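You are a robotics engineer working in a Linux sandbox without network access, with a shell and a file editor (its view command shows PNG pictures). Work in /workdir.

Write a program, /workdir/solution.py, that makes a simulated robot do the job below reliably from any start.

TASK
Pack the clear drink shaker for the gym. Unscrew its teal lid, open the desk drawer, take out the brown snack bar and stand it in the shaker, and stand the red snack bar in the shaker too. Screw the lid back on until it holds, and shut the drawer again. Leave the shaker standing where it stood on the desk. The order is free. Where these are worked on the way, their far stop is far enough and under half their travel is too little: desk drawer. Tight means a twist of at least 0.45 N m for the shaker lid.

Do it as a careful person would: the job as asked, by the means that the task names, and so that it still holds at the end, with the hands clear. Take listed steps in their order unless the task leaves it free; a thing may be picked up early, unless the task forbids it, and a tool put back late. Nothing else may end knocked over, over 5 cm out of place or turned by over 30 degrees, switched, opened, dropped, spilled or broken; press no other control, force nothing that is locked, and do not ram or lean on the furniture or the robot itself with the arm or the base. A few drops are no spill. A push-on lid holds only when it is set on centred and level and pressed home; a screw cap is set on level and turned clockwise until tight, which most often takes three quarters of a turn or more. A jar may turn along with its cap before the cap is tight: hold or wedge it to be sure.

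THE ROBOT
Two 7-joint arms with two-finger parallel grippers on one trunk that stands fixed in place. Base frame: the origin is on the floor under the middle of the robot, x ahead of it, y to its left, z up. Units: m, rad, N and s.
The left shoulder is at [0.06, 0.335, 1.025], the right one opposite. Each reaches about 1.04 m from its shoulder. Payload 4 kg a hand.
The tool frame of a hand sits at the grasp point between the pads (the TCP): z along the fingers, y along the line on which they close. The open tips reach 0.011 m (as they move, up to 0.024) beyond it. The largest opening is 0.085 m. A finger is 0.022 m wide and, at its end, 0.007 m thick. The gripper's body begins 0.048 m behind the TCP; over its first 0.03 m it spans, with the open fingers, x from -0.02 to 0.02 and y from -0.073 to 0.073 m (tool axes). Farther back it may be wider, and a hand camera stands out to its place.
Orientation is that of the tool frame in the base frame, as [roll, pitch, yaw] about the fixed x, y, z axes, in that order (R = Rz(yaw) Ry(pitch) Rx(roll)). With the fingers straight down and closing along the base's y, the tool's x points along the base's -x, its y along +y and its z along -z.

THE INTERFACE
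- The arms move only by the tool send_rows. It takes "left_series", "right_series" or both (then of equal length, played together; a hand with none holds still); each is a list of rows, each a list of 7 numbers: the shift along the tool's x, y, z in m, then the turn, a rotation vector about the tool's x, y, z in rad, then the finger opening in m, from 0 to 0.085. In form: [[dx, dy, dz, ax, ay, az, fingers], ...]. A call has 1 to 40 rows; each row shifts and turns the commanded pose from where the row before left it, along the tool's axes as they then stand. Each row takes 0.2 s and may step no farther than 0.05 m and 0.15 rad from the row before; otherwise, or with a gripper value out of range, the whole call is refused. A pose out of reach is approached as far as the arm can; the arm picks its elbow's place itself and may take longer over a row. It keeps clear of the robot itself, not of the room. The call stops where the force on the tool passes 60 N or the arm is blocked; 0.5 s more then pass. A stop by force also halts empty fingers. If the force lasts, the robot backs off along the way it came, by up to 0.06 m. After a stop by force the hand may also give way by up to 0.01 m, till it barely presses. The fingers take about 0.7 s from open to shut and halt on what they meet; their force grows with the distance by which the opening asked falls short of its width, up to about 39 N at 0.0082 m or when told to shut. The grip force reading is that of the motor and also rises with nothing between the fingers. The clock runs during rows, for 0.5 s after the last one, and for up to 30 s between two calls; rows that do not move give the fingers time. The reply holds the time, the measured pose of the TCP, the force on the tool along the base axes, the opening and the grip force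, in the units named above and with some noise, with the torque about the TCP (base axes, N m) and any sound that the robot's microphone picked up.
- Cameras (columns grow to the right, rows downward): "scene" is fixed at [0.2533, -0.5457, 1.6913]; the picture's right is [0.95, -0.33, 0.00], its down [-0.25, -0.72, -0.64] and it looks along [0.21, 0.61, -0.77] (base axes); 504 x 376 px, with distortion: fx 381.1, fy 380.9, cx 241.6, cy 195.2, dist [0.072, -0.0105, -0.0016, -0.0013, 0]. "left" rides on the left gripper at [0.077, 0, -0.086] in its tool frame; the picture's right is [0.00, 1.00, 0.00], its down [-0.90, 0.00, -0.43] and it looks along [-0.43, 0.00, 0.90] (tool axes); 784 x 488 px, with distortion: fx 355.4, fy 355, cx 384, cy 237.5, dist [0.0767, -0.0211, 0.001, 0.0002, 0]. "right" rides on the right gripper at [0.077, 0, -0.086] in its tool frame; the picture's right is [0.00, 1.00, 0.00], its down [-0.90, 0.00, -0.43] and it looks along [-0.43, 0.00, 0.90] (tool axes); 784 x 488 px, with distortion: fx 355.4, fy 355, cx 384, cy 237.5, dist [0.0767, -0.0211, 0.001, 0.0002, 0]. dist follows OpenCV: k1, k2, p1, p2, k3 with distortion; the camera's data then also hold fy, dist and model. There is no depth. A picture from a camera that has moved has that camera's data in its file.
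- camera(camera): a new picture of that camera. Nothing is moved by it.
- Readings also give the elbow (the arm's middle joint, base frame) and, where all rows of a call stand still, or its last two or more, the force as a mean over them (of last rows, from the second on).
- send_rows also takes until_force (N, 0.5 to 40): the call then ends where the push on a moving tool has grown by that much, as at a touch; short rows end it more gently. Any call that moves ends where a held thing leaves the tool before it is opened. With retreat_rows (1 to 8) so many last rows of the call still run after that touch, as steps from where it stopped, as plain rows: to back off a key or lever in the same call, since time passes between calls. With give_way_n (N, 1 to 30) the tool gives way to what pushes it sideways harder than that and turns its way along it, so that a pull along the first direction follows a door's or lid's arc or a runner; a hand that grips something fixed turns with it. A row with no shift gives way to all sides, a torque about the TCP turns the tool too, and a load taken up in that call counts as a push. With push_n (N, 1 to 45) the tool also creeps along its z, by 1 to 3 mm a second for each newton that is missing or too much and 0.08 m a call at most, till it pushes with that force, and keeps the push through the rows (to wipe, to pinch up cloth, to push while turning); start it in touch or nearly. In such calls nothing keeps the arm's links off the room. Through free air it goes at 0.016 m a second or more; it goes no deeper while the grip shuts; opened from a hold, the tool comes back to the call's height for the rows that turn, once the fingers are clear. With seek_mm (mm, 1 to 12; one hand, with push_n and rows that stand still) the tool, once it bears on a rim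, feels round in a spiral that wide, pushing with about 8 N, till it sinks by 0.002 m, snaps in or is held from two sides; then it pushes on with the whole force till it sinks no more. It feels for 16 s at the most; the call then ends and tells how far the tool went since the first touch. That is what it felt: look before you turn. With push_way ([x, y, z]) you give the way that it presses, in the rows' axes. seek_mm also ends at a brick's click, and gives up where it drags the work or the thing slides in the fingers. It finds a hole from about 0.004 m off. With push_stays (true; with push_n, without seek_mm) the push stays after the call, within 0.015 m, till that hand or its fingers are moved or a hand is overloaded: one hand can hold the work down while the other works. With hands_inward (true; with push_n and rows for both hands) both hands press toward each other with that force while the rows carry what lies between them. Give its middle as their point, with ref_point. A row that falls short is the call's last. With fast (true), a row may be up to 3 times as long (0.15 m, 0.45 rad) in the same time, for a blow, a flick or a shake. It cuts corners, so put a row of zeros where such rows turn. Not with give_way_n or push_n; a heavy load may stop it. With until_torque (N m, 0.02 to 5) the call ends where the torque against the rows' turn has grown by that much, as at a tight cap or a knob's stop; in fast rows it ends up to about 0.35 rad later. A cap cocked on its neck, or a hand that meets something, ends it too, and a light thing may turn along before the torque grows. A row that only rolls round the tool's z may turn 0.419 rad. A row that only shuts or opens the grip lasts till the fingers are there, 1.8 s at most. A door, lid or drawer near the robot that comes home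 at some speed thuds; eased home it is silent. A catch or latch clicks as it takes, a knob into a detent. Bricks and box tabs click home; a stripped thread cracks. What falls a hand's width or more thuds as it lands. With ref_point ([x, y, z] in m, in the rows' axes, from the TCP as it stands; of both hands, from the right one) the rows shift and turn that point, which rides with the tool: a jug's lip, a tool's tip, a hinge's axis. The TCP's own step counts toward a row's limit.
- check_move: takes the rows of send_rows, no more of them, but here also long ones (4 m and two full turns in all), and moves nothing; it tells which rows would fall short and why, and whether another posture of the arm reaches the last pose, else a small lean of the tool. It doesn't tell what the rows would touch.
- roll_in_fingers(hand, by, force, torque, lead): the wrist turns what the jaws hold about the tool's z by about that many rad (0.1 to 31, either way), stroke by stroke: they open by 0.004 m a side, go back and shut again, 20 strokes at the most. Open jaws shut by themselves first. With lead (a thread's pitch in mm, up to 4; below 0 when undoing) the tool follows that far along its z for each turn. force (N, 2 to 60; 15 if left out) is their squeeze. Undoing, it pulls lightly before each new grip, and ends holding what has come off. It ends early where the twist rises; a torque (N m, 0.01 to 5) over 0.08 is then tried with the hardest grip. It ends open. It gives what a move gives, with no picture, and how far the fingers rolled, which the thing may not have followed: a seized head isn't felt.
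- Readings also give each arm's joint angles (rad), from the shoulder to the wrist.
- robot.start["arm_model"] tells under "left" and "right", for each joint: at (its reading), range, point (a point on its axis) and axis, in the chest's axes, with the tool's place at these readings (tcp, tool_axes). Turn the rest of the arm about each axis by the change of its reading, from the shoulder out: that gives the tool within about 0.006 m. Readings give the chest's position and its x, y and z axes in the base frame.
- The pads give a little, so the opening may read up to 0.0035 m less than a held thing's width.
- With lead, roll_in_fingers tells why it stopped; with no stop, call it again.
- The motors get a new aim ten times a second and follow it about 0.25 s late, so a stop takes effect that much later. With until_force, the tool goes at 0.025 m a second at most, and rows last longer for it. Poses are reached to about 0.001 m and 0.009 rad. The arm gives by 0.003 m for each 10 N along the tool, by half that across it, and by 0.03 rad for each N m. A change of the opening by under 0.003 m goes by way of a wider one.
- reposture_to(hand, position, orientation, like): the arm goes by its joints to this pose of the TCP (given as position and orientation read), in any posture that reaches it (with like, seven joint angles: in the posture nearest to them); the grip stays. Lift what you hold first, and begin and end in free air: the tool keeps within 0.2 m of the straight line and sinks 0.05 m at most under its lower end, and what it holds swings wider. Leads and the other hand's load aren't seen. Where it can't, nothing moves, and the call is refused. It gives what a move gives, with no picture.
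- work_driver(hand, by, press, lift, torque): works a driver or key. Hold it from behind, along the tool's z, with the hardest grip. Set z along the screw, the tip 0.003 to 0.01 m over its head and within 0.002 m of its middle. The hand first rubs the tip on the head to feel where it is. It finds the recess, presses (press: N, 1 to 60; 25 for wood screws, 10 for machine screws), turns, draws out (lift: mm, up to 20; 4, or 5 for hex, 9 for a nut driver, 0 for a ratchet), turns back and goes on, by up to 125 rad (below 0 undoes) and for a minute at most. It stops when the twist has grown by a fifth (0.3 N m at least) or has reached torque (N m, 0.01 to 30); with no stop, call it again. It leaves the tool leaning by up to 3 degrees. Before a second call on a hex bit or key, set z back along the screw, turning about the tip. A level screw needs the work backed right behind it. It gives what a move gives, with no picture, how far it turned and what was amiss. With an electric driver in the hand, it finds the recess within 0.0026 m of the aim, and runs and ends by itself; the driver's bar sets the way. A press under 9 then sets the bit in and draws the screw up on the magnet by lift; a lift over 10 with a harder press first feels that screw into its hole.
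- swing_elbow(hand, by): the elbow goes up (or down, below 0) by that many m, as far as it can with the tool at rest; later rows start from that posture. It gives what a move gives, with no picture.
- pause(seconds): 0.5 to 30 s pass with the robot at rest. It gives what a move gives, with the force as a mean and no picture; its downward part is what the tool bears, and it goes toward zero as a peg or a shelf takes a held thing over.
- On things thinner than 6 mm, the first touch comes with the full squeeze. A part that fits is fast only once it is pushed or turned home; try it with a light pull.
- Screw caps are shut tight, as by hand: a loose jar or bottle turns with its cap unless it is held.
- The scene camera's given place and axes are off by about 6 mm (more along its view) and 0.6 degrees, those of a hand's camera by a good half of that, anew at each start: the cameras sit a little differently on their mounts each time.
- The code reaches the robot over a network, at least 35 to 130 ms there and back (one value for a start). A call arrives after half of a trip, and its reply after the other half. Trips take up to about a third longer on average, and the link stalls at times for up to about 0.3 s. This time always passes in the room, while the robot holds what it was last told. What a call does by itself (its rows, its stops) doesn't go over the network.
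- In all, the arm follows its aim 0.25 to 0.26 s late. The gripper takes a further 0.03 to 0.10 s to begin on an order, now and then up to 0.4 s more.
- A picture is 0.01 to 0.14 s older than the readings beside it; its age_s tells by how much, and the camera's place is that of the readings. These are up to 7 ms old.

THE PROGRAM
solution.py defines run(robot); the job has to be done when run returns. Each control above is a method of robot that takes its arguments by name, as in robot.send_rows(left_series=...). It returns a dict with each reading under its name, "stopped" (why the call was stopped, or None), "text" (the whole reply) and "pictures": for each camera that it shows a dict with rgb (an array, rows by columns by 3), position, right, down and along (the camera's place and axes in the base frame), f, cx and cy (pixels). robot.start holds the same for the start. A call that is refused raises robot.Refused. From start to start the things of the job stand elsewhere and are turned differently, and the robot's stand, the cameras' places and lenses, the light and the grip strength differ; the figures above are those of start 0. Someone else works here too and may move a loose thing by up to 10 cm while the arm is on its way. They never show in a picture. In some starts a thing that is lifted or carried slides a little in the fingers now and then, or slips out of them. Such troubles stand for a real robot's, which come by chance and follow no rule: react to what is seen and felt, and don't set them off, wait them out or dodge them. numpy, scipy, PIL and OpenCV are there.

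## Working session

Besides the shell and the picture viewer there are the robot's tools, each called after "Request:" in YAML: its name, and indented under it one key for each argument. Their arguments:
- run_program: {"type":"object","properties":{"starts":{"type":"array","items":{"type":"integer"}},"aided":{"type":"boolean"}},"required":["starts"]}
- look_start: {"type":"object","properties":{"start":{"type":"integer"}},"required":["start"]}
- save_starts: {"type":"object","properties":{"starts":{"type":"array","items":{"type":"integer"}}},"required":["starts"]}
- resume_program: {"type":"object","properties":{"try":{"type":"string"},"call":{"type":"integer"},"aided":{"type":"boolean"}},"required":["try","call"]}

Start 0 reads:
clock: 0.0
left_position: [0.4221, 0.1824, 1.139]
left_orientation: [-3.142, 0.0, -3.142]
left_force: [-0.4, 1.2, -1.0]
left_wrist_torque: [-0.04, -0.01, -0.01]
left_width: 0.085
left_gripper_force: 0.0
left_joint angles: [0.012, 0.216, -0.487, 1.342, 0.101, 1.607, 2.656]
left_elbow: [0.1474, 0.3351, 1.4353]
right_position: [0.3452, -0.1498, 1.1916]
right_orientation: [3.141, 0.0, 3.141]
right_force: [-0.6, 0.5, 0.1]
right_wrist_torque: [0.0, -0.02, -0.02]
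right_width: 0.0851
right_gripper_force: 0.0
right_joint angles: [0.543, 0.066, -0.019, 1.323, 0.002, 1.752, 2.581]
right_elbow: [0.0879, -0.3204, 1.4439]
chest position: [0.0003, 0.0002, 1.0246]
chest axes: [[1.0, 0.0, 0.0], [0.0, 1.0, 0.0], [0.0, 0.0, 1.0]]
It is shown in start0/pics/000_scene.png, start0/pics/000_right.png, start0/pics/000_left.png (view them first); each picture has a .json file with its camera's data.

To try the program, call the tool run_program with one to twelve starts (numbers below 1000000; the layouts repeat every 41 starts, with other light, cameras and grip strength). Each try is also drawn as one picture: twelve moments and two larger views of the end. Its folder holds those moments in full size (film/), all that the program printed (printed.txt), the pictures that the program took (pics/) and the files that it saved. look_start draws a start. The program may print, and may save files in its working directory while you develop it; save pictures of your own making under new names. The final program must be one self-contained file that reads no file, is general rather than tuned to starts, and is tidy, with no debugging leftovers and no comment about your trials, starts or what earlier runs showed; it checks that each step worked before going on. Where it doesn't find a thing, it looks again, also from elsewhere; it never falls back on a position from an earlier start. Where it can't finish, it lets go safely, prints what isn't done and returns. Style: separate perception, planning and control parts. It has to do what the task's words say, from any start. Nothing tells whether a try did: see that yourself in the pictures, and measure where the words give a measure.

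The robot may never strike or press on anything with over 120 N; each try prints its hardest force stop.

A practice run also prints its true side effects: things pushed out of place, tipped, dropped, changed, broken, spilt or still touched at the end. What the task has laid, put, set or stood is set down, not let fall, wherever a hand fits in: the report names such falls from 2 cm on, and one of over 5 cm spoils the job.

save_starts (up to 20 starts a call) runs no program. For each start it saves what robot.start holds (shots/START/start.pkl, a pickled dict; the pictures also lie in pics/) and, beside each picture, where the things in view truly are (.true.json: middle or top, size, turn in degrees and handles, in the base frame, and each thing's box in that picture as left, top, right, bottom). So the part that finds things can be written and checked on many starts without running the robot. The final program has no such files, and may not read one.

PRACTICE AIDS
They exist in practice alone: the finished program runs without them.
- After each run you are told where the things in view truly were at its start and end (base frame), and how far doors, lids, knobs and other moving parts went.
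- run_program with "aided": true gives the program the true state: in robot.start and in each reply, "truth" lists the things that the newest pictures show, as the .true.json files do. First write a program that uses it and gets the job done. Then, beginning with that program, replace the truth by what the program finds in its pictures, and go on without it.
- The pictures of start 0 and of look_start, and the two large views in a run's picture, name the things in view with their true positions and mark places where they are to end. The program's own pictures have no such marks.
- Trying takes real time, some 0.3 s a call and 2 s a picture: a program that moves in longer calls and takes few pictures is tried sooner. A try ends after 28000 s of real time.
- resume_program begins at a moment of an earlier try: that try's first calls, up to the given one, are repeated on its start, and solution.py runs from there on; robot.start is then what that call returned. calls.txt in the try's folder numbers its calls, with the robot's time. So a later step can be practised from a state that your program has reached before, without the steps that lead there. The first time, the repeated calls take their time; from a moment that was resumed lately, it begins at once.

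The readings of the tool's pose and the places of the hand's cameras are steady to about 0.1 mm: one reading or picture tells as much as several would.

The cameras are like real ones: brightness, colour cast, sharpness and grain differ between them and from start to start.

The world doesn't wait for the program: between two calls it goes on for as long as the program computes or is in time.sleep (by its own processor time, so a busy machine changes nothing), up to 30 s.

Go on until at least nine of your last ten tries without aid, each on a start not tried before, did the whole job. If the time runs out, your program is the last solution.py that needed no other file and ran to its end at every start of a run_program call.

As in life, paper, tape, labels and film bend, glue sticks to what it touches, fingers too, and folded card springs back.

```bash
cd /workdir; ls -laR . | head -50; cat start0/pics/*.json; nproc; free -g; python3 -V; pip list 2>/dev/null
```

```text
.:
total 16
drwxr-xr-x  4 agent agent 4096 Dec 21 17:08 .
drwxr-xr-x 22 root  root  4096 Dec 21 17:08 ..
drwxr-xr-x  2 agent agent 4096 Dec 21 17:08 pics
drwxr-xr-x  3 agent agent 4096 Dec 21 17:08 start0

./pics:
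total 8
drwxr-xr-x 2 agent agent 4096 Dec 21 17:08 .
drwxr-xr-x 4 agent agent 4096 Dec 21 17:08 ..

./start0:
total 12
drwxr-xr-x 3 agent agent 4096 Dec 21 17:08 .
drwxr-xr-x 4 agent agent 4096 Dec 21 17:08 ..
drwxr-xr-x 2 agent agent 4096 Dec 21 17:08 pics

./start0/pics:
total 1348
drwxr-xr-x 2 agent agent   4096 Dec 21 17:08 .
drwxr-xr-x 3 agent agent   4096 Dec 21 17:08 ..
-rw-r--r-- 1 agent agent    273 Jan  1  1970 000_left.json
-rw-r--r-- 1 agent agent 533623 Jan  1  1970 000_left.png
-rw-r--r-- 1 agent agent    273 Jan  1  1970 000_right.json
-rw-r--r-- 1 agent agent 538876 Jan  1  1970 000_right.png
-rw-r--r-- 1 agent agent    277 Jan  1  1970 000_scene.json
-rw-r--r-- 1 agent agent 281681 Jan  1  1970 000_scene.png
{"position": [0.3456, 0.1828, 1.2253], "right": [-0.0001, 1.0, 0.0008], "down": [0.9021, -0.0002, 0.4315], "along": [0.4315, 0.0007, -0.9021], "f": 355.4, "cx": 384.0, "cy": 237.5, "fy": 355.0, "dist": [0.0767, -0.0211, 0.001, 0.0002, 0], "model": "radial", "age_s": 0.029}{"position": [0.2682, -0.1493, 1.278], "right": [-0.0002, 1.0, 0.0008], "down": [0.9022, -0.0001, 0.4314], "along": [0.4314, 0.0009, -0.9022], "f": 355.4, "cx": 384.0, "cy": 237.5, "fy": 355.0, "dist": [0.0767, -0.0211, 0.001, 0.0002, 0], "model": "radial", "age_s": 0.032}{"position": [0.2533, -0.5457, 1.6913], "right": [0.9452, -0.3266, 0.0], "down": [-0.2504, -0.7247, -0.642], "along": [0.2097, 0.6068, -0.7667], "f": 381.1, "cx": 241.6, "cy": 195.2, "fy": 380.9, "dist": [0.072, -0.0105, -0.0016, -0.0013, 0], "model": "radial", "age_s": 0.081}2
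               total        used        free      shared  buff/cache   available
Mem:               3           0           3           0           0           3
Swap:              0           0           0
Python 3.13.15
```

View /workdir/start0/pics/000_scene.png

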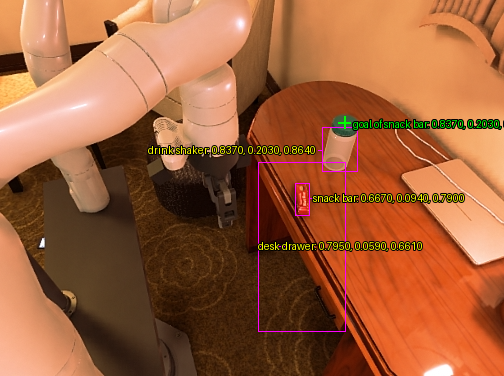

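View /workdir/start0/pics/000_right.png

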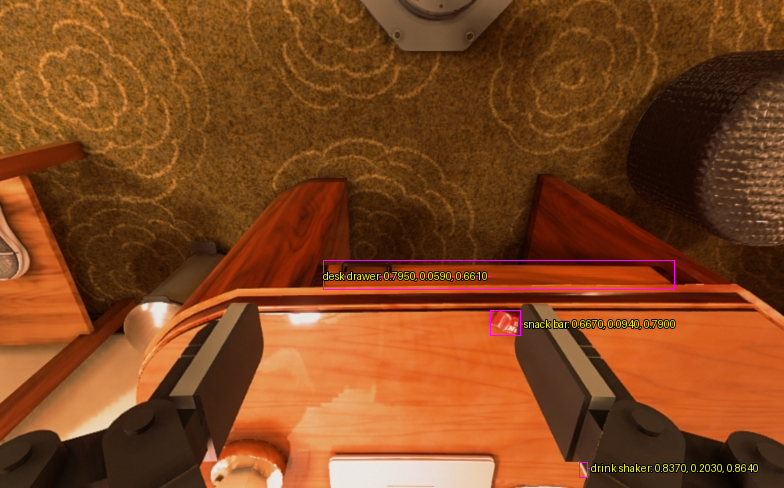

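View /workdir/start0/pics/000_left.png

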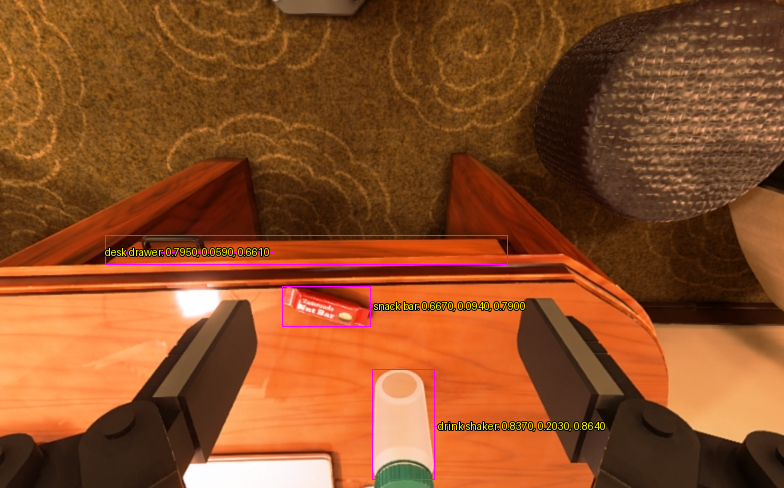

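Request:
save_starts:
  starts: [0,1,2,3,4,5,6,7,8,9,10,11,12,13,14,15,16,17,18,19]

```text
shots/0: start.pkl, pics/000_scene.true.json, pics/000_right.true.json, pics/000_left.true.json
shots/1: start.pkl, pics/000_scene.true.json, pics/000_right.true.json, pics/000_left.true.json
shots/2: start.pkl, pics/000_scene.true.json, pics/000_right.true.json, pics/000_left.true.json
shots/3: start.pkl, pics/000_scene.true.json, pics/000_right.true.json, pics/000_left.true.json
shots/4: start.pkl, pics/000_scene.true.json, pics/000_right.true.json, pics/000_left.true.json
shots/5: start.pkl, pics/000_scene.true.json, pics/000_right.true.json, pics/000_left.true.json
shots/6: start.pkl, pics/000_scene.true.json, pics/000_right.true.json, pics/000_left.true.json
shots/7: start.pkl, pics/000_scene.true.json, pics/000_right.true.json, pics/000_left.true.json
shots/8: start.pkl, pics/000_scene.true.json, pics/000_right.true.json, pics/000_left.true.json
shots/9: start.pkl, pics/000_scene.true.json, pics/000_right.true.json, pics/000_left.true.json
shots/10: start.pkl, pics/000_scene.true.json, pics/000_right.true.json, pics/000_left.true.json
shots/11: start.pkl, pics/000_scene.true.json, pics/000_right.true.json, pics/000_left.true.json
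shots/12: start.pkl, pics/000_scene.true.json, pics/000_right.true.json, pics/000_left.true.json
shots/13: start.pkl, pics/000_scene.true.json, pics/000_right.true.json, pics/000_left.true.json
shots/14: start.pkl, pics/000_scene.true.json, pics/000_right.true.json, pics/000_left.true.json
shots/15: start.pkl, pics/000_scene.true.json, pics/000_right.true.json, pics/000_left.true.json
shots/16: start.pkl, pics/000_scene.true.json, pics/000_right.true.json, pics/000_left.true.json
shots/17: start.pkl, pics/000_scene.true.json, pics/000_right.true.json, pics/000_left.true.json
shots/18: start.pkl, pics/000_scene.true.json, pics/000_right.true.json, pics/000_left.true.json
shots/19: start.pkl, pics/000_scene.true.json, pics/000_right.true.json, pics/000_left.true.json
```

Request:
look_start:
  start: 1

```text
clock: 0.0
left_position: [0.3658, 0.0877, 1.1662]
left_orientation: [-3.142, 0.0, 3.142]
left_force: [0.0, 0.7, -0.9]
left_wrist_torque: [-0.01, 0.02, -0.01]
left_width: 0.0851
left_gripper_force: 0.1
left_joint angles: [0.578, 0.19, -0.115, 1.262, 0.023, 1.691, 2.452]
left_elbow: [0.1277, 0.2912, 1.4379]
right_position: [0.2936, -0.2353, 1.2338]
right_orientation: [3.142, 0.0, 3.142]
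right_force: [-0.5, 0.0, 0.8]
right_wrist_torque: [0.02, 0.0, -0.01]
right_width: 0.0852
right_gripper_force: 0.1
right_joint angles: [1.513, -0.223, 0.817, 1.375, 0.173, 1.916, 2.492]
right_elbow: [0.0649, -0.415, 1.4352]
chest position: [0.0, 0.0, 1.0248]
chest axes: [[1.0, 0.0, 0.0], [0.0, 1.0, 0.0], [0.0, 0.0, 1.0]]
pictures: runs/002_start1/pics/000_scene.png, runs/002_start1/pics/000_right.png, runs/002_start1/pics/000_left.png
```

```bash
cd /workdir; cat shots/0/pics/*.true.json; echo; python3 -c "
import pickle
s=pickle.load(open('shots/0/start.pkl','rb'))
for k,v in s.items():
    if k=='pictures':
        for c,p in v.items(): print(c,{a:(b if a!='rgb' else b.shape) for a,b in p.items()})
    else: print(k,repr(v))
import cv2,scipy,numpy;print(cv2.__version__,scipy.__version__,numpy.__version__)
"; python3 -c "import matplotlib" ; python3 -c "import mujoco"
```

```text
{"time_s": 0.0, "things": [{"name": "drink shaker", "centre": [0.837, 0.203, 0.864], "size": [0.082, 0.082, 0.168], "yaw": 36.0, "tilt": 0, "foot_top_z": [0.78, 0.948], "box": [372, 369, 434, 479]}, {"name": "desk drawer", "centre": [0.795, 0.059, 0.661], "handles": [[0.616, -0.185, 0.66]], "moves": "slides", "axis": [-1.0, 0.0, 0.0], "now": 0.0, "shut_open": [0.0, 0.3], "box": [105, 235, 507, 264]}, {"name": "snack bar", "centre": [0.667, 0.094, 0.79], "size": [0.125, 0.034, 0.021], "yaw": 70.0, "tilt": 0, "foot_top_z": [0.78, 0.801], "box": [282, 286, 370, 326]}]}{"time_s": 0.0, "things": [{"name": "drink shaker", "centre": [0.837, 0.203, 0.864], "size": [0.082, 0.082, 0.168], "yaw": 36.0, "tilt": 0, "foot_top_z": [0.78, 0.948], "box": [579, 462, 587, 477]}, {"name": "desk drawer", "centre": [0.795, 0.059, 0.661], "handles": [[0.616, -0.185, 0.66]], "moves": "slides", "axis": [-1.0, 0.0, 0.0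], "now": 0.0, "shut_open": [0.0, 0.3], "box": [323, 260, 674, 289]}, {"name": "snack bar", "centre": [0.667, 0.094, 0.79], "size": [0.125, 0.034, 0.021], "yaw": 70.0, "tilt": 0, "foot_top_z": [0.78, 0.801], "box": [490, 310, 520, 335]}]}{"time_s": 0.0, "things": [{"name": "drink shaker", "centre": [0.837, 0.203, 0.864], "size": [0.082, 0.082, 0.168], "yaw": 36.0, "tilt": 0, "foot_top_z": [0.78, 0.948], "box": [322, 127, 357, 171]}, {"name": "desk drawer", "centre": [0.795, 0.059, 0.661], "handles": [[0.616, -0.185, 0.66]], "moves": "slides", "axis": [-1.0, 0.0, 0.0], "now": 0.0, "shut_open": [0.0, 0.3], "box": [258, 162, 345, 331]}, {"name": "snack bar", "centre": [0.667, 0.094, 0.79], "size": [0.125, 0.034, 0.021], "yaw": 70.0, "tilt": 0, "foot_top_z": [0.78, 0.801], "box": [295, 183, 309, 215]}]}
stopped None
text 'clock: 0.0\nleft_position: [0.4221, 0.1824, 1.139]\nleft_orientation: [-3.142, 0.0, -3.142]\nleft_force: [-0.4, 1.2, -1.0]\nleft_wrist_torque: [-0.04, -0.01, -0.01]\nleft_width: 0.085\nleft_gripper_force: 0.0\nleft_joint angles: [0.012, 0.216, -0.487, 1.342, 0.101, 1.607, 2.656]\nleft_elbow: [0.1474, 0.3351, 1.4353]\nright_position: [0.3452, -0.1498, 1.1916]\nright_orientation: [3.141, 0.0, 3.141]\nright_force: [-0.6, 0.5, 0.1]\nright_wrist_torque: [0.0, -0.02, -0.02]\nright_width: 0.0851\nright_gripper_force: 0.0\nright_joint angles: [0.543, 0.066, -0.019, 1.323, 0.002, 1.752, 2.581]\nright_elbow: [0.0879, -0.3204, 1.4439]\nchest position: [0.0003, 0.0002, 1.0246]\nchest axes: [[1.0, 0.0, 0.0], [0.0, 1.0, 0.0], [0.0, 0.0, 1.0]]'
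clock 0.0
left_position [0.4221, 0.1824, 1.139]
left_orientation [-3.142, 0.0, -3.142]
left_force [-0.4, 1.2, -1.0]
left_wrist_torque [-0.04, -0.01, -0.01]
left_width 0.085
left_gripper_force 0.0
left_joint angles [0.012, 0.216, -0.487, 1.342, 0.101, 1.607, 2.656]
left_elbow [0.1474, 0.3351, 1.4353]
right_position [0.3452, -0.1498, 1.1916]
right_orientation [3.141, 0.0, 3.141]
right_force [-0.6, 0.5, 0.1]
right_wrist_torque [0.0, -0.02, -0.02]
right_width 0.0851
right_gripper_force 0.0
right_joint angles [0.543, 0.066, -0.019, 1.323, 0.002, 1.752, 2.581]
right_elbow [0.0879, -0.3204, 1.4439]
chest position [0.0003, 0.0002, 1.0246]
chest axes [[1.0, 0.0, 0.0], [0.0, 1.0, 0.0], [0.0, 0.0, 1.0]]
scene {'position': array([ 0.2533, -0.5457,  1.6913]), 'right': array([ 0.9452, -0.3266,  0.    ]), 'down': array([-0.2504, -0.7247, -0.642 ]), 'along': array([ 0.2097,  0.6068, -0.7667]), 'f': 381.1, 'cx': 241.6, 'cy': 195.2, 'fy': 380.9, 'dist': array([ 0.072 , -0.0105, -0.0016, -0.0013,  0.    ]), 'model': 'radial', 'age_s': 0.081, 'rgb': (376, 504, 3)}
right {'position': array([ 0.2682, -0.1493,  1.278 ]), 'right': array([-2.e-04,  1.e+00,  8.e-04]), 'down': array([ 9.022e-01, -1.000e-04,  4.314e-01]), 'along': array([ 4.314e-01,  9.000e-04, -9.022e-01]), 'f': 355.4, 'cx': 384.0, 'cy': 237.5, 'fy': 355.0, 'dist': array([ 0.0767, -0.0211,  0.001 ,  0.0002,  0.    ]), 'model': 'radial', 'age_s': 0.032, 'rgb': (488, 784, 3)}
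left {'position': array([0.3456, 0.1828, 1.2253]), 'right': array([-1.e-04,  1.e+00,  8.e-04]), 'down': array([ 9.021e-01, -2.000e-04,  4.315e-01]), 'along': array([ 4.315e-01,  7.000e-04, -9.021e-01]), 'f': 355.4, 'cx': 384.0, 'cy': 237.5, 'fy': 355.0, 'dist': array([ 0.0767, -0.0211,  0.001 ,  0.0002,  0.    ]), 'model': 'radial', 'age_s': 0.029, 'rgb': (488, 784, 3)}
arm_model {'left': {'at': [0.01222, 0.21625, -0.48712, 1.34251, 0.10071, 1.60727, 2.65552], 'range': [[-3.05433, 3.05433], [-2.19911, 2.19911], [-3.05433, 3.05433], [0.03491, 2.53073], [-3.05433, 3.05433], [-2.04204, 2.04204], [-3.05433, 3.05433]], 'point': [[0.06, 0.33, -0.1284], [0.0601, 0.3354, 0.0], [0.1053, 0.3412, 0.2055], [0.1475, 0.335, 0.4116], [0.3286, 0.2321, 0.4198], [0.4222, 0.1825, 0.4237], [0.4221, 0.1824, 0.2562]], 'axis': [[0.0, 0.0, -1.0], [0.0123, 0.9999, 0.0], [0.2146, -0.0026, 0.9767], [0.4681, 0.878, -0.1005], [0.8836, -0.4669, 0.0364], [0.4672, 0.8842, 0.0], [0.0, 0.0, -1.0]], 'slides': [False, False, False, False, False, False, False], 'tcp': [0.4221, 0.1824, 0.1142], 'tool_axes': [[-1.0, 0.0001, 0.0], [0.0001, 1.0, 0.0], [0.0, 0.0, -1.0]]}, 'right': {'at': [0.5421, 0.06702, -0.01937, 1.32261, 0.00122, 1.75196, 2.58047], 'range': [[-3.05433, 3.05433], [-2.19911, 2.19911], [-3.05433, 3.05433], [0.03491, 2.53073], [-3.05433, 3.05433], [-2.04204, 2.04204], [-3.05433, 3.05433]], 'point': [[0.06, -0.33, -0.1284], [0.0628, -0.3346, 0.0], [0.0781, -0.3328, 0.2099], [0.0868, -0.3201, 0.4198], [0.257, -0.2056, 0.4574], [0.3451, -0.15, 0.4765], [0.345, -0.1498, 0.309]], 'axis': [[0.0, 0.0, 1.0], [-0.516, 0.8566, 0.0], [-0.0574, -0.0346, -0.9978], [-0.5324, 0.8465, 0.0013], [-0.8328, -0.5235, -0.1802], [-0.5322, 0.8466, 0.0001], [0.0, -0.0001, 1.0]], 'slides': [False, False, False, False, False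, False, False], 'tcp': [0.3451, -0.1498, 0.167], 'tool_axes': [[-1.0, -0.0001, 0.0], [-0.0001, 1.0, 0.0001], [0.0, 0.0001, -1.0]]}}
4.12.0 1.16.1 2.3.5Traceback (most recent call last):
  File "<string>", line 1, in <module>
    import matplotlib
ModuleNotFoundError: No module named 'matplotlib'
```

View /workdir/runs/002_start1/pics/000_scene.png

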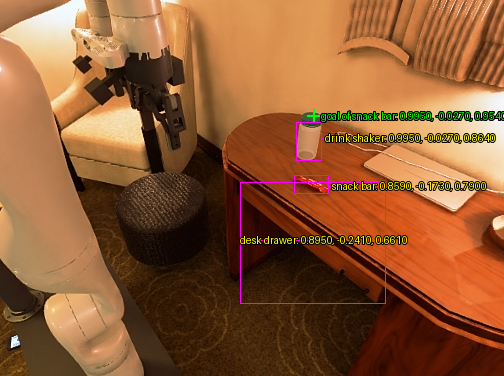

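```bash
cd /workdir; cat > tab.py <<'E'
import json,glob,sys,pickle,numpy as np
for s in sorted(int(p.split('/')[1]) for p in glob.glob('shots/*')):
    T={}
    seen={}
    for c in ['scene','left','right']:
        for t in json.load(open(f'shots/{s}/pics/000_{c}.true.json'))['things']:
            T[t['name']]=t; seen.setdefault(t['name'],[]).append(c[0])
    st=pickle.load(open(f'shots/{s}/start.pkl','rb'))
    d=T.get('desk drawer'); sh=T.get('drink shaker'); b=T.get('snack bar')
    ax=np.array(d['axis'][:2]); u=-ax; v=np.array([-u[1],u[0]]); c=np.array(d['centre'][:2])
    loc=lambda p:np.round([(np.array(p[:2])-c)@u,(np.array(p[:2])-c)@v],3)
    print(s,'dr',d['centre'],'ang %.0f'%np.degrees(np.arctan2(u[1],u[0])),'h',d['handles'],loc(d['handles'][0]),'| sh',sh and (sh['centre'],loc(sh['centre']),sh['size']),'| bar',b and (b['centre'],loc(b['centre']),b['yaw'],b['size']), ''.join(''.join(x)+',' for x in seen.values()),set(T)-{'desk drawer','drink shaker','snack bar'}, st['pictures']['scene']['position'], st['chest position'][2])
E
python3 tab.py
python3 - <<'E'
from PIL import Image
W=Image.new('RGB',(504*4,376*5))
for s in range(20):
    W.paste(Image.open(f'/workdir/shots/{s}/pics/000_scene.png'),((s%4)*504,(s//4)*376))
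W.save('/workdir/pics/scenes.png')
E
```

```text
0 dr [0.795, 0.059, 0.661] ang -0 h [[0.616, -0.185, 0.66]] [-0.179 -0.244] | sh ([0.837, 0.203, 0.864], array([0.042, 0.144]), [0.082, 0.082, 0.168]) | bar ([0.667, 0.094, 0.79], array([-0.128,  0.035]), 70.0, [0.125, 0.034, 0.021]) slr,slr,slr, set() [ 0.2533 -0.5457  1.6913] 1.0246
1 dr [0.895, -0.241, 0.661] ang -0 h [[0.716, -0.485, 0.66]] [-0.179 -0.244] | sh ([0.995, -0.027, 0.864], array([0.1  , 0.214]), [0.082, 0.082, 0.168]) | bar ([0.859, -0.173, 0.79], array([-0.036,  0.068]), 100.0, [0.125, 0.034, 0.021]) slr,slr,slr, set() [ 0.0732 -0.7274  1.5291] 1.0248
2 dr [0.845, 0.009, 0.661] ang -0 h [[0.666, -0.235, 0.66]] [-0.179 -0.244] | sh ([0.813, 0.327, 0.864], array([-0.032,  0.318]), [0.082, 0.082, 0.168]) | bar ([0.917, -0.014, 0.79], array([ 0.072, -0.023]), -68.0, [0.125, 0.034, 0.021]) slr,slr,slr, set() [ 0.2171 -0.6488  1.4665] 1.025
3 dr [0.732, 0.179, 0.661] ang 45 h [[0.778, -0.12, 0.66]] [-0.18  -0.245] | sh ([0.559, 0.229, 0.864], array([-0.087,  0.158]), [0.082, 0.082, 0.168]) | bar ([0.78, 0.245, 0.79], array([0.081, 0.013]), 20.0, [0.125, 0.034, 0.021]) slr,slr,slr,slr, {'shaker lid'} [ 0.8572 -0.9827  1.5352] 1.0249
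4 dr [0.803, 0.179, 0.661] ang 45 h [[0.849, -0.12, 0.66]] [-0.18  -0.245] | sh ([0.74, 0.103, 0.864], array([-0.099, -0.009]), [0.082, 0.082, 0.168]) | bar ([0.716, 0.271, 0.79], array([0.004, 0.127]), 51.0, [0.125, 0.034, 0.021]) slr,slr,slr,slr, {'shaker lid'} [ 0.6966 -0.6166  1.5698] 1.0248
5 dr [0.895, 0.059, 0.661] ang -0 h [[0.716, -0.185, 0.66]] [-0.179 -0.244] | sh ([0.86, 0.247, 0.864], array([-0.035,  0.188]), [0.082, 0.082, 0.168]) | bar ([1.002, 0.161, 0.79], array([0.107, 0.102]), -63.0, [0.125, 0.034, 0.021]) slr,slr,slr, set() [ 0.8023 -0.4433  1.7239] 1.025
6 dr [0.845, 0.009, 0.661] ang -0 h [[0.666, -0.235, 0.66]] [-0.179 -0.244] | sh ([0.798, 0.286, 0.864], array([-0.047,  0.277]), [0.082, 0.082, 0.168]) | bar ([0.761, -0.206, 0.79], array([-0.084, -0.215]), -151.0, [0.125, 0.034, 0.021]) slr,slr,slr, set() [ 0.4481 -0.4524  1.7171] 1.0246
7 dr [0.845, 0.109, 0.661] ang -0 h [[0.666, -0.135, 0.66]] [-0.179 -0.244] | sh ([0.903, 0.156, 0.864], array([0.058, 0.047]), [0.082, 0.082, 0.168]) | bar ([0.773, 0.177, 0.79], array([-0.072,  0.068]), -118.0, [0.125, 0.034, 0.021]) slr,slr,slr, set() [ 0.597  -0.5802  1.6885] 1.0248
8 dr [0.895, 0.059, 0.661] ang -0 h [[0.716, -0.185, 0.66]] [-0.179 -0.244] | sh ([0.909, 0.359, 0.864], array([0.014, 0.3  ]), [0.082, 0.082, 0.168]) | bar ([0.867, -0.041, 0.79], array([-0.028, -0.1  ]), 12.0, [0.125, 0.034, 0.021]) slr,slr,slr, set() [ 0.6404 -0.6503  1.5877] 1.0246
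9 dr [0.845, 0.059, 0.661] ang -0 h [[0.666, -0.185, 0.66]] [-0.179 -0.244] | sh ([0.854, -0.093, 0.864], array([ 0.009, -0.152]), [0.082, 0.082, 0.168]) | bar ([0.924, 0.071, 0.79], array([0.079, 0.012]), 9.0, [0.125, 0.034, 0.021]) slr,slr,slr, set() [0.5278 0.6619 1.5078] 1.0249
10 dr [0.662, 0.25, 0.661] ang 45 h [[0.708, -0.049, 0.66]] [-0.18  -0.245] | sh ([0.694, 0.39, 0.864], array([0.122, 0.077]), [0.082, 0.082, 0.168]) | bar ([0.841, 0.192, 0.79], array([ 0.086, -0.168]), -15.0, [0.125, 0.034, 0.021]) slr,slr,slr, set() [ 0.3775 -0.4457  1.7292] 1.0247
11 dr [0.732, 0.109, 0.661] ang 45 h [[0.779, -0.19, 0.66]] [-0.179 -0.246] | sh ([0.816, 0.173, 0.864], array([ 0.105, -0.014]), [0.082, 0.082, 0.168]) | bar ([0.82, -0.085, 0.79], array([-0.075, -0.2  ]), -63.0, [0.125, 0.034, 0.021]) slr,slr,slr, set() [ 0.7533 -0.4238  1.729 ] 1.0247
12 dr [0.845, 0.109, 0.661] ang -0 h [[0.666, -0.135, 0.66]] [-0.179 -0.244] | sh ([0.832, 0.164, 0.864], array([-0.013,  0.055]), [0.082, 0.082, 0.168]) | bar ([0.793, -0.144, 0.79], array([-0.052, -0.253]), -88.0, [0.125, 0.034, 0.021]) slr,slr,slr, set() [0.7789 0.9232 1.8592] 1.0248
13 dr [0.745, 0.009, 0.661] ang -0 h [[0.566, -0.235, 0.66]] [-0.179 -0.244] | sh ([0.647, 0.298, 0.864], array([-0.098,  0.289]), [0.082, 0.082, 0.168]) | bar ([0.87, -0.229, 0.79], array([ 0.125, -0.238]), 17.0, [0.125, 0.034, 0.021]) slr,slr,slr,slr, {'shaker lid'} [ 0.6317 -0.516   1.72  ] 1.025
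14 dr [0.945, 0.109, 0.661] ang -0 h [[0.766, -0.135, 0.66]] [-0.179 -0.244] | sh ([0.972, 0.185, 0.864], array([0.027, 0.076]), [0.082, 0.082, 0.168]) | bar ([0.837, -0.073, 0.79], array([-0.108, -0.182]), 141.0, [0.125, 0.034, 0.021]) slr,slr,slr, set() [ 0.7898 -0.8189  1.8632] 1.0247
15 dr [0.895, 0.059, 0.661] ang -0 h [[0.716, -0.185, 0.66]] [-0.179 -0.244] | sh ([0.875, 0.159, 0.864], array([-0.02,  0.1 ]), [0.082, 0.082, 0.168]) | bar ([0.858, -0.026, 0.79], array([-0.037, -0.085]), -129.0, [0.125, 0.034, 0.021]) slr,slr,slr, set() [ 0.406  -0.5564  1.5437] 1.0248
16 dr [0.803, 0.25, 0.661] ang 45 h [[0.849, -0.049, 0.66]] [-0.18  -0.245] | sh ([0.912, 0.161, 0.864], array([ 0.014, -0.141]), [0.082, 0.082, 0.168]) | bar ([0.822, 0.399, 0.79], array([0.119, 0.092]), -162.0, [0.125, 0.034, 0.021]) slr,slr,slr, set() [ 0.868  -0.4066  1.704 ] 1.0248
17 dr [0.845, 0.109, 0.661] ang -0 h [[0.666, -0.135, 0.66]] [-0.179 -0.244] | sh ([0.755, 0.189, 0.864], array([-0.09,  0.08]), [0.082, 0.082, 0.168]) | bar ([0.951, 0.122, 0.79], array([0.106, 0.013]), 158.0, [0.125, 0.034, 0.021]) slr,slr,slr, set() [0.608  0.8427 1.3784] 1.0246
18 dr [0.845, 0.009, 0.661] ang -0 h [[0.666, -0.235, 0.66]] [-0.179 -0.244] | sh ([0.795, 0.15, 0.864], array([-0.05 ,  0.141]), [0.082, 0.082, 0.168]) | bar ([0.995, 0.073, 0.79], array([0.15 , 0.064]), -83.0, [0.125, 0.034, 0.021]) slr,slr,slr, set() [ 0.7576 -0.8012  1.4292] 1.0248
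19 dr [0.845, 0.109, 0.661] ang -0 h [[0.666, -0.135, 0.66]] [-0.179 -0.244] | sh ([0.872, 0.232, 0.864], array([0.027, 0.123]), [0.082, 0.082, 0.168]) | bar ([0.827, 0.067, 0.79], array([-0.018, -0.042]), -98.0, [0.125, 0.034, 0.021]) slr,slr,slr, set() [ 0.2263 -0.566   1.5742] 1.0248
```

View /workdir/pics/scenes.png

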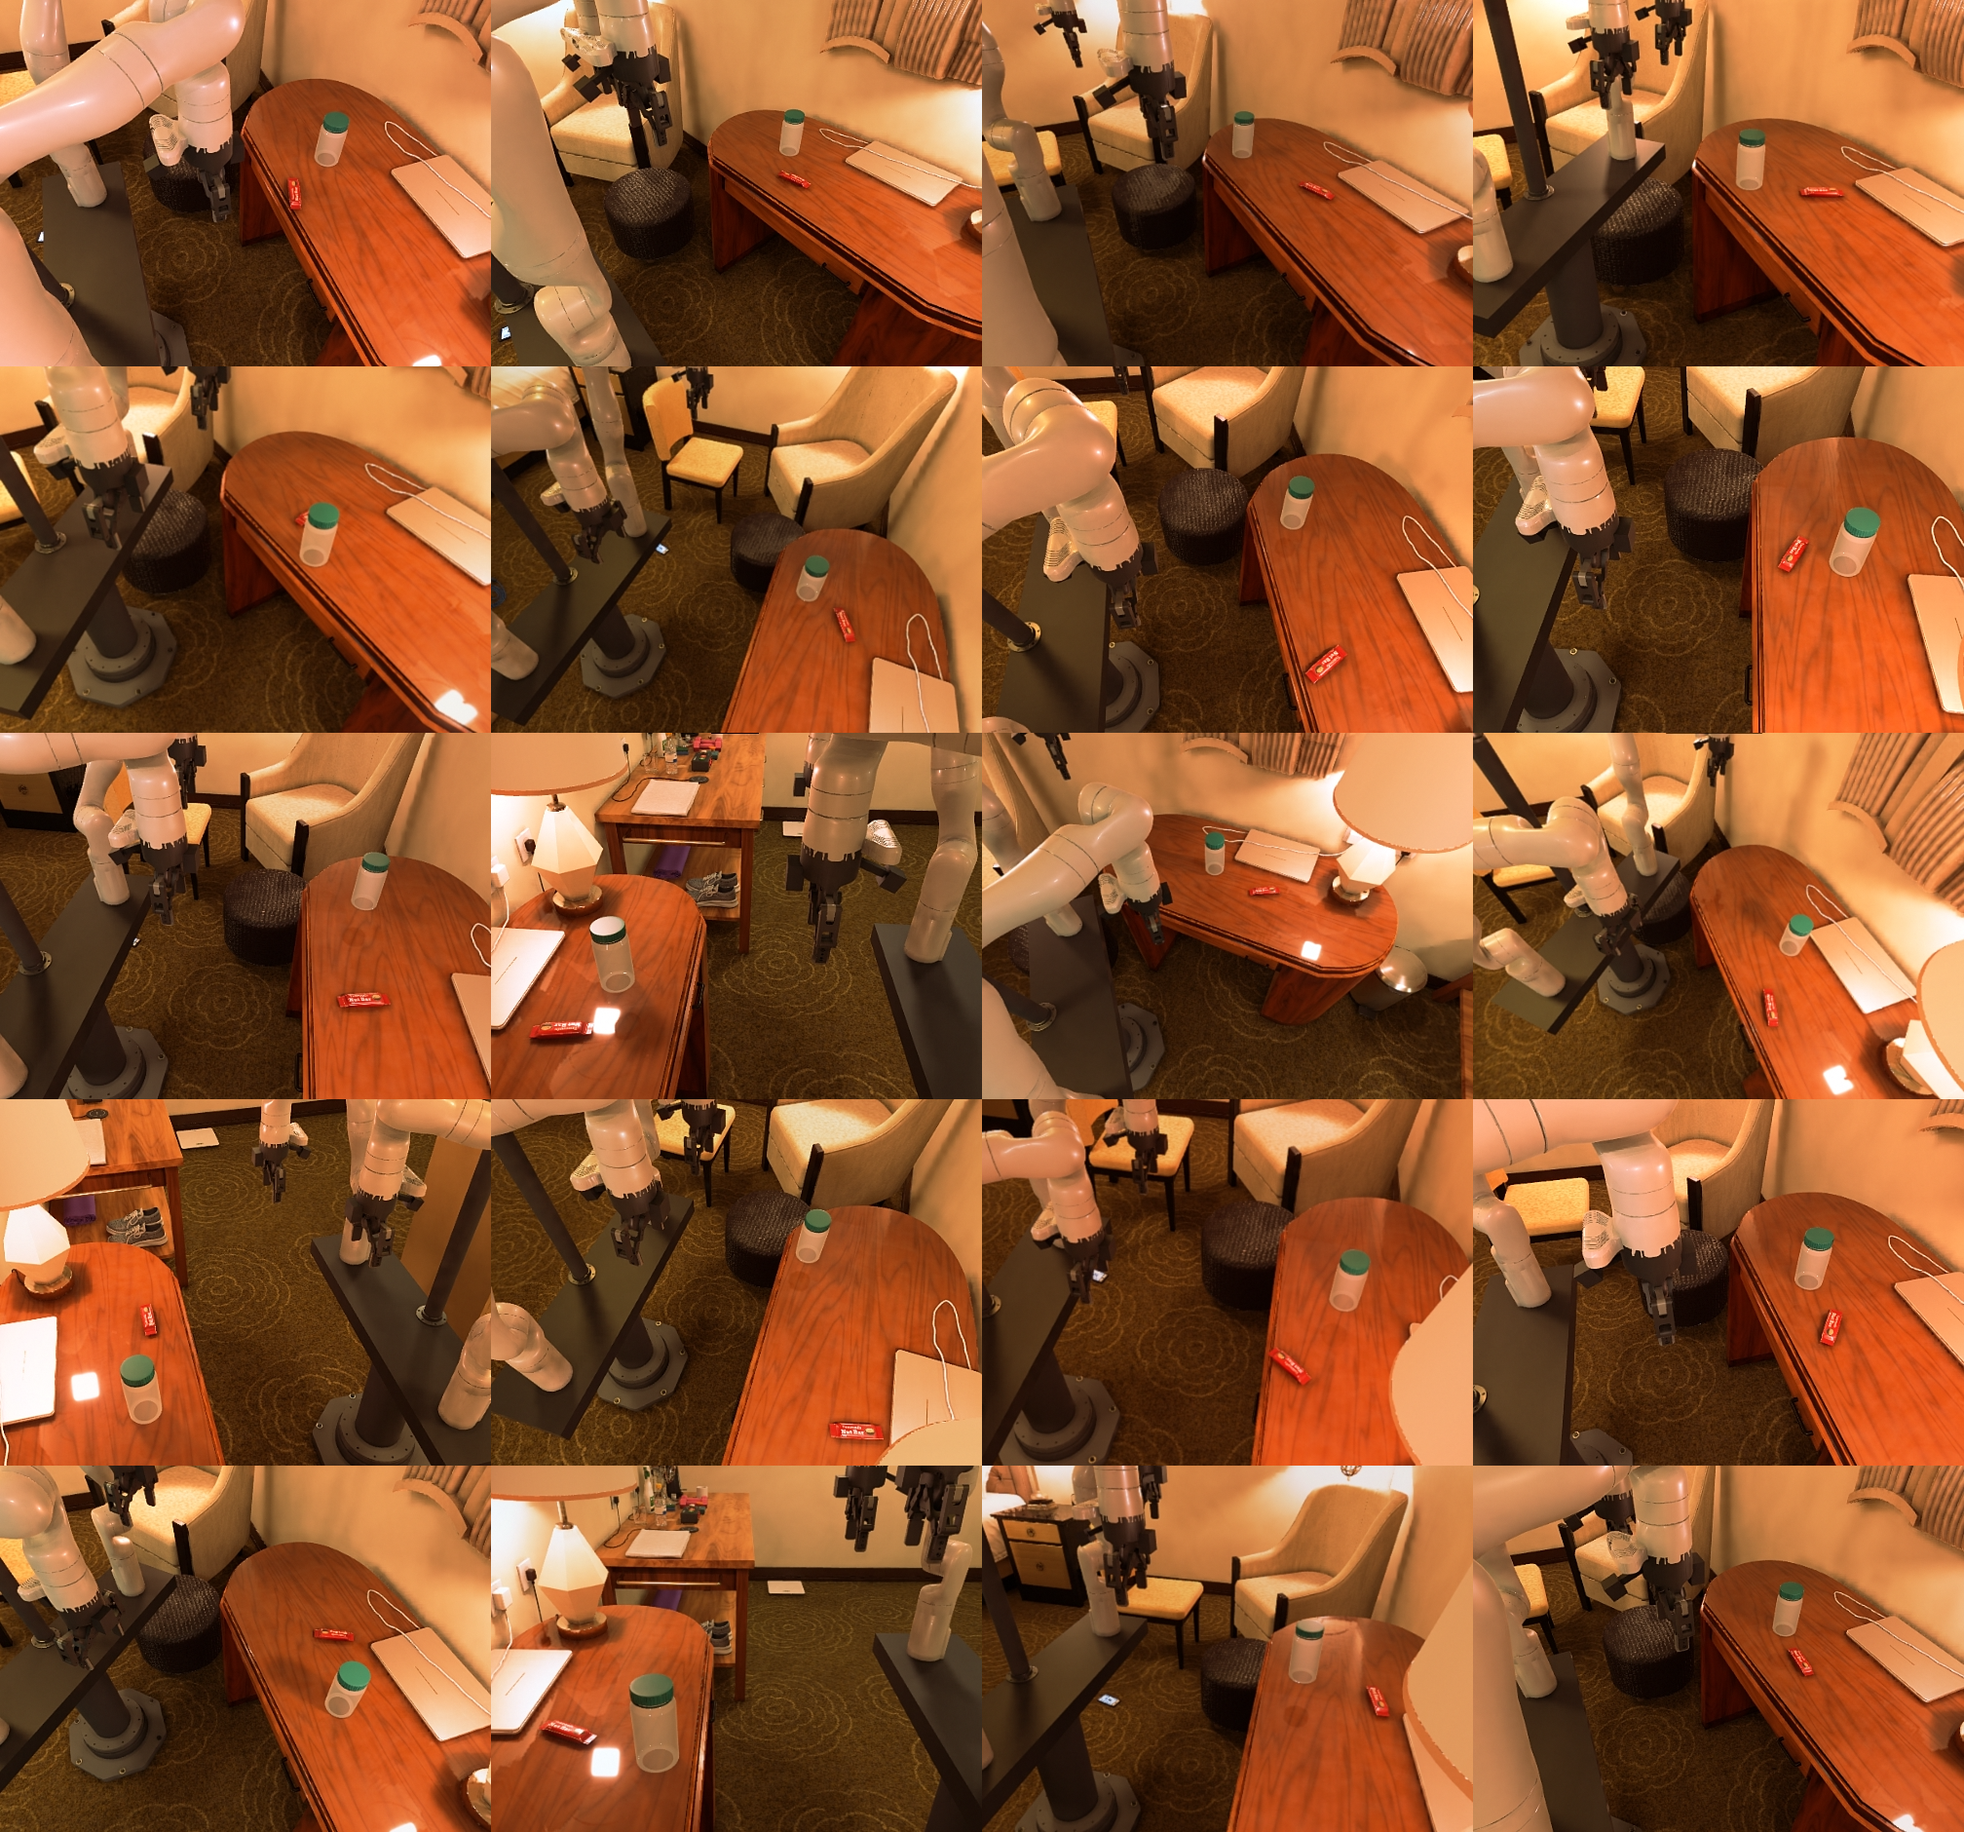

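Request:
save_starts:
  starts: [20,21,22,23,24,25,26,27,28,29,30,31,32,33,34,35,36,37,38,39]

```text
shots/20: start.pkl, pics/000_scene.true.json, pics/000_right.true.json, pics/000_left.true.json
shots/21: start.pkl, pics/000_scene.true.json, pics/000_right.true.json, pics/000_left.true.json
shots/22: start.pkl, pics/000_scene.true.json, pics/000_right.true.json, pics/000_left.true.json
shots/23: start.pkl, pics/000_scene.true.json, pics/000_right.true.json, pics/000_left.true.json
shots/24: start.pkl, pics/000_scene.true.json, pics/000_right.true.json, pics/000_left.true.json
shots/25: start.pkl, pics/000_scene.true.json, pics/000_right.true.json, pics/000_left.true.json
shots/26: start.pkl, pics/000_scene.true.json, pics/000_right.true.json, pics/000_left.true.json
shots/27: start.pkl, pics/000_scene.true.json, pics/000_right.true.json, pics/000_left.true.json
shots/28: start.pkl, pics/000_scene.true.json, pics/000_right.true.json, pics/000_left.true.json
shots/29: start.pkl, pics/000_scene.true.json, pics/000_right.true.json, pics/000_left.true.json
shots/30: start.pkl, pics/000_scene.true.json, pics/000_right.true.json, pics/000_left.true.json
shots/31: start.pkl, pics/000_scene.true.json, pics/000_right.true.json, pics/000_left.true.json
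shots/32: start.pkl, pics/000_scene.true.json, pics/000_right.true.json, pics/000_left.true.json
shots/33: start.pkl, pics/000_scene.true.json, pics/000_right.true.json, pics/000_left.true.json
shots/34: start.pkl, pics/000_scene.true.json, pics/000_right.true.json, pics/000_left.true.json
shots/35: start.pkl, pics/000_scene.true.json, pics/000_right.true.json, pics/000_left.true.json
shots/36: start.pkl, pics/000_scene.true.json, pics/000_right.true.json, pics/000_left.true.json
shots/37: start.pkl, pics/000_scene.true.json, pics/000_right.true.json, pics/000_left.true.json
shots/38: start.pkl, pics/000_scene.true.json, pics/000_right.true.json, pics/000_left.true.json
shots/39: start.pkl, pics/000_scene.true.json, pics/000_right.true.json, pics/000_left.true.json
```

```bash
cd /workdir; cat shots/13/pics/000_*.true.json | tr '{' '\n' | grep -i lid; python3 - <<'E'
import json,glob,pickle,numpy as np
for s in range(20,40):
    T={}
    for c in ['scene','left','right']:
        for t in json.load(open(f'shots/{s}/pics/000_{c}.true.json'))['things']: T[t['name']]=t
    d=T.get('desk drawer'); sh=T.get('drink shaker'); b=T.get('snack bar')
    ax=np.array(d['axis'][:2]); u=-ax; v=np.array([-u[1],u[0]]); c=np.array(d['centre'][:2])
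    loc=lambda p:np.round([(np.array(p[:2])-c)@u,(np.array(p[:2])-c)@v],2)
    print(s,d['centre'][:2],'%.0f'%np.degrees(np.arctan2(u[1],u[0])),'| sh',sh['centre'][:2],loc(sh['centre']),'| bar',b['centre'][:2],loc(b['centre']),b['yaw'])
E
```

```text
"name": "desk drawer", "centre": [0.745, 0.009, 0.661], "handles": [[0.566, -0.235, 0.66]], "moves": "slides", "axis": [-1.0, 0.0, 0.0], "now": 0.0, "shut_open": [0.0, 0.3], "box": [110, 241, 478, 268]}, 
"name": "shaker lid", "centre": [0.647, 0.298, 0.941], "size": [0.076, 0.075, 0.02], "yaw": 9.0, "tilt": 0, "foot_top_z": [0.931, 0.951], "box": [461, 368, 528, 425]}]}
"name": "desk drawer", "centre": [0.745, 0.009, 0.661], "handles": [[0.566, -0.235, 0.66]], "moves": "slides", "axis": [-1.0, 0.0, 0.0], "now": 0.0, "shut_open": [0.0, 0.3], "box": [298, 230, 644, 255]}, 
"name": "shaker lid", "centre": [0.647, 0.298, 0.941], "size": [0.076, 0.075, 0.02], "yaw": 9.0, "tilt": 0, "foot_top_z": [0.931, 0.951], "box": [693, 351, 773, 408]}]}
"name": "desk drawer", "centre": [0.745, 0.009, 0.661], "handles": [[0.566, -0.235, 0.66]], "moves": "slides", "axis": [-1.0, 0.0, 0.0], "now": 0.0, "shut_open": [0.0, 0.3], "box": [246, 300, 258, 334]}, 
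"name": "shaker lid", "centre": [0.647, 0.298, 0.941], "size": [0.076, 0.075, 0.02], "yaw": 9.0, "tilt": 0, "foot_top_z": [0.931, 0.951], "box": [322, 113, 349, 136]}]}
20 [0.591, 0.603] 45 | sh [0.506, 0.764] [0.05 0.17] | bar [0.7, 0.697] [ 0.14 -0.01] 133.0
21 [0.745, 0.109] -0 | sh [0.902, 0.203] [0.16 0.09] | bar [0.795, -0.013] [ 0.05 -0.12] 118.0
22 [0.845, 0.109] -0 | sh [0.729, 0.191] [-0.12  0.08] | bar [0.939, 0.111] [0.09 0.  ] 148.0
23 [0.795, -0.041] -0 | sh [0.852, 0.231] [0.06 0.27] | bar [0.928, -0.184] [ 0.13 -0.14] 59.0
24 [0.945, 0.109] -0 | sh [0.852, 0.344] [-0.09  0.24] | bar [0.831, -0.01] [-0.11 -0.12] 99.0
25 [0.895, 0.059] -0 | sh [0.791, 0.27] [-0.1   0.21] | bar [0.802, -0.25] [-0.09 -0.31] 59.0
26 [0.945, 0.059] -0 | sh [0.888, 0.156] [-0.06  0.1 ] | bar [0.854, 0.013] [-0.09 -0.05] -155.0
27 [0.895, 0.009] -0 | sh [0.911, 0.006] [ 0.02 -0.  ] | bar [0.813, -0.145] [-0.08 -0.15] -82.0
28 [0.845, 0.009] -0 | sh [0.838, 0.215] [-0.01  0.21] | bar [0.758, 0.082] [-0.09  0.07] 131.0
29 [0.845, 0.009] -0 | sh [0.87, 0.133] [0.03 0.12] | bar [0.907, -0.17] [ 0.06 -0.18] -23.0
30 [0.803, 0.25] 45 | sh [0.86, 0.235] [ 0.03 -0.05] | bar [0.856, 0.414] [0.15 0.08] 144.0
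31 [0.845, 0.109] -0 | sh [0.838, 0.104] [-0.01 -0.01] | bar [0.726, -0.122] [-0.12 -0.23] 103.0
32 [0.895, 0.059] -0 | sh [0.79, 0.154] [-0.1  0.1] | bar [0.913, -0.126] [ 0.02 -0.18] 30.0
33 [0.895, 0.059] -0 | sh [0.986, 0.243] [0.09 0.18] | bar [0.922, -0.11] [ 0.03 -0.17] 158.0
34 [0.895, -0.041] -0 | sh [0.839, 0.205] [-0.06  0.25] | bar [0.839, -0.065] [-0.06 -0.02] 14.0
35 [0.895, 0.109] -0 | sh [0.906, 0.24] [0.01 0.13] | bar [0.826, 0.045] [-0.07 -0.06] 131.0
36 [0.895, 0.109] -0 | sh [0.829, 0.152] [-0.07  0.04] | bar [0.848, -0.003] [-0.05 -0.11] 133.0
37 [0.732, 0.25] 45 | sh [0.738, 0.185] [-0.04 -0.05] | bar [0.839, 0.268] [ 0.09 -0.06] -45.0
38 [0.745, 0.109] -0 | sh [0.677, 0.218] [-0.07  0.11] | bar [0.825, 0.13] [0.08 0.02] 53.0
39 [0.895, -0.041] -0 | sh [0.895, 0.181] [0.   0.22] | bar [0.91, -0.097] [ 0.02 -0.06] 53.0
```

```bash
mkdir -p /workdir/dev && cd /workdir/dev && cat > base.py <<'E'
import numpy as np, cv2, pickle, json
from scipy.spatial.transform import Rotation as Rot
UP=np.array([0,0,1.])
def unit(v):
    v=np.asarray(v,float); return v/np.linalg.norm(v)
def rotvec(v): return cv2.Rodrigues(np.asarray(v,float))[0]
def logrot(R): return Rot.from_matrix(R).as_rotvec()
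def pose(p,R):
    T=np.eye(4); T[:3,:3]=R; T[:3,3]=p; return T
def aim(az,tilt,roll=0.):
    """tool z tilted from straight down toward azimuth az; roll 0 = camera above/ahead, pi = camera below/behind"""
    z=np.array([np.sin(tilt)*np.cos(az),np.sin(tilt)*np.sin(az),-np.cos(tilt)])
    y=np.array([np.sin(az),-np.cos(az),0.]); x=np.cross(y,z)
    return np.column_stack([x,y,z])@rotvec([0,0,roll])
class Kin:
    def __init__(s,m,chest):
        s.at=np.array(m['at']); s.lim=np.array(m['range']); s.pt=np.array(m['point'])+chest
        s.ax=np.array([unit(a) for a in m['axis']]); 
        s.T0=pose(np.array(m['tcp'])+chest,Rot.from_matrix(np.array(m['tool_axes']).T).as_matrix())
    def fk(s,q):
        R=np.eye(3); t=np.zeros(3); P=[];A=[]
        for i in range(7):
            P.append(R@s.pt[i]+t); A.append(R@s.ax[i])
            Ri=rotvec(s.ax[i]*(q[i]-s.at[i])); t=t+R@(s.pt[i]-Ri@s.pt[i]); R=R@Ri
        return pose(t,R)@s.T0,np.array(P),np.array(A)
    def ik(s,T,q,it=60):
        q=np.array(q,float)
        for _ in range(it):
            C,P,A=s.fk(q); e=np.r_[T[:3,3]-C[:3,3],0.3*logrot(T[:3,:3]@C[:3,:3].T)]
            if np.linalg.norm(e)<3e-4: return q
            J=np.vstack([np.cross(A,C[:3,3]-P).T,0.3*A.T])
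            d=J.T@np.linalg.solve(J@J.T+1e-4*np.eye(6),e); d*=min(1,0.4/np.abs(d).max())
            q=np.clip(q+d,s.lim[:,0]+.05,s.lim[:,1]-.05)
        return None
class Bot:
    def __init__(s,robot):
        s.r=robot; s.last=robot.start; s.n=0
        s.kin={h:Kin(robot.start['arm_model'][h],np.array(robot.start['chest position'])) for h in('left','right')} if 'arm_model' in robot.start else None
        s.w={h:min(.085,s.last[h+'_width']) for h in('left','right')}
    def take(s,r):
        s.last={**s.last,**r}; return r
    def T(s,h): return pose(s.last[h+'_position'],Rot.from_euler('xyz',s.last[h+'_orientation']).as_matrix())
    def q(s,h): return np.array(s.last[h+'_joint angles'])
    def show(s,h,tag=''):
        l=s.last; print(tag,h,l['clock'],l[h+'_position'],l[h+'_orientation'],'F',l[h+'_force'],'M',l[h+'_wrist_torque'],'w',l[h+'_width'],l[h+'_gripper_force'],'q',l[h+'_joint angles'],'el',l[h+'_elbow'],l['stopped'])
    def rows(s,A,B,w,step=.03,turn=.12):
        n=max(1,int(np.ceil(max(np.linalg.norm(B[:3,3]-A[:3,3])/step,np.linalg.norm(logrot(A[:3,:3].T@B[:3,:3]))/turn))))
        r=logrot(A[:3,:3].T@B[:3,:3])/n; d=(B[:3,3]-A[:3,3])/n; R=A[:3,:3]; out=[]
        for i in range(n):
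            out.append([*map(float,R.T@d),*map(float,r),float(w)]); R=R@rotvec(r)
        return out
    def line(s,h,T,w=None,step=.03,turn=.12,**k):
        if w is not None: s.w[h]=w
        rows=s.rows(s.T(h),T,s.w[h],step,turn)
        for i in range(0,len(rows),40):
            r=s.take(s.r.send_rows(**{h+'_series':rows[i:i+40]},**k))
            if r['stopped']: break
        return r
    def grip(s,h,w,n=1):
        s.w[h]=w; return s.take(s.r.send_rows(**{h+'_series':[[0,0,0,0,0,0,w]]*n}))
    def jump(s,h,T,like=None):
        k={} if like is None else {'like':[float(x) for x in like]}
        return s.take(s.r.reposture_to(hand=h,position=[float(x) for x in T[:3,3]],orientation=[float(x) for x in Rot.from_matrix(T[:3,:3]).as_euler('xyz')],**k))
    def pic(s,c,name=None):
        r=s.take(s.r.camera(camera=c)); p=r['pictures'][c]
        if name:
            cv2.imwrite(name+'.png',p['rgb'][:,:,::-1]); pickle.dump((p,r.get('truth'),{k:v for k,v in s.last.items() if k not in('pictures',)}),open(name+'.pkl','wb'))
        return p
E
cat > e1.py <<'E'
def run(robot):
    b=Bot(robot); D=np.radians
    # start 0
    T=pose([0.42,-0.185,0.85],aim(0,D(45)))
    b.show('right')
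    print(robot.check_move(right_series=b.rows(b.T('right'),pose([0.45,-0.185,1.0],aim(0,D(45),np.pi)),0.085))['text'])
    r=b.jump('right',pose([0.45,-0.185,1.0],aim(0,D(30)))); print(r['text'], r.keys())
    r=b.line('right',pose([0.45,-0.185,0.8],aim(0,D(55)))); print(r['text'],r.keys(), r['pictures'].keys())
    b.pic('right','h1')
    b.line('right',pose([0.53,-0.185,0.70],aim(0,D(65)))); b.show('right')
    b.pic('right','h2'); b.pic('scene','h2s')
    b.line('right',pose([0.45,-0.185,0.8],aim(0,D(55))));b.show('right')
    r=b.jump('left',pose([0.62,0.24,1.0],aim(D(-10),D(70)))); b.show('left')
    b.pic('left','s1')
    b.line('left',pose([0.70,0.227,0.87],aim(D(-10),D(90)))); b.show('left')
    b.pic('left','s2');b.pic('scene','s2s')
    b.line('left',pose([0.5,0.24,1.1],aim(D(-35),D(90)))); b.show('left')
    b.pic('left','s3')
E
cat base.py e1.py > ../solution.py
```

```text
(no output)
```

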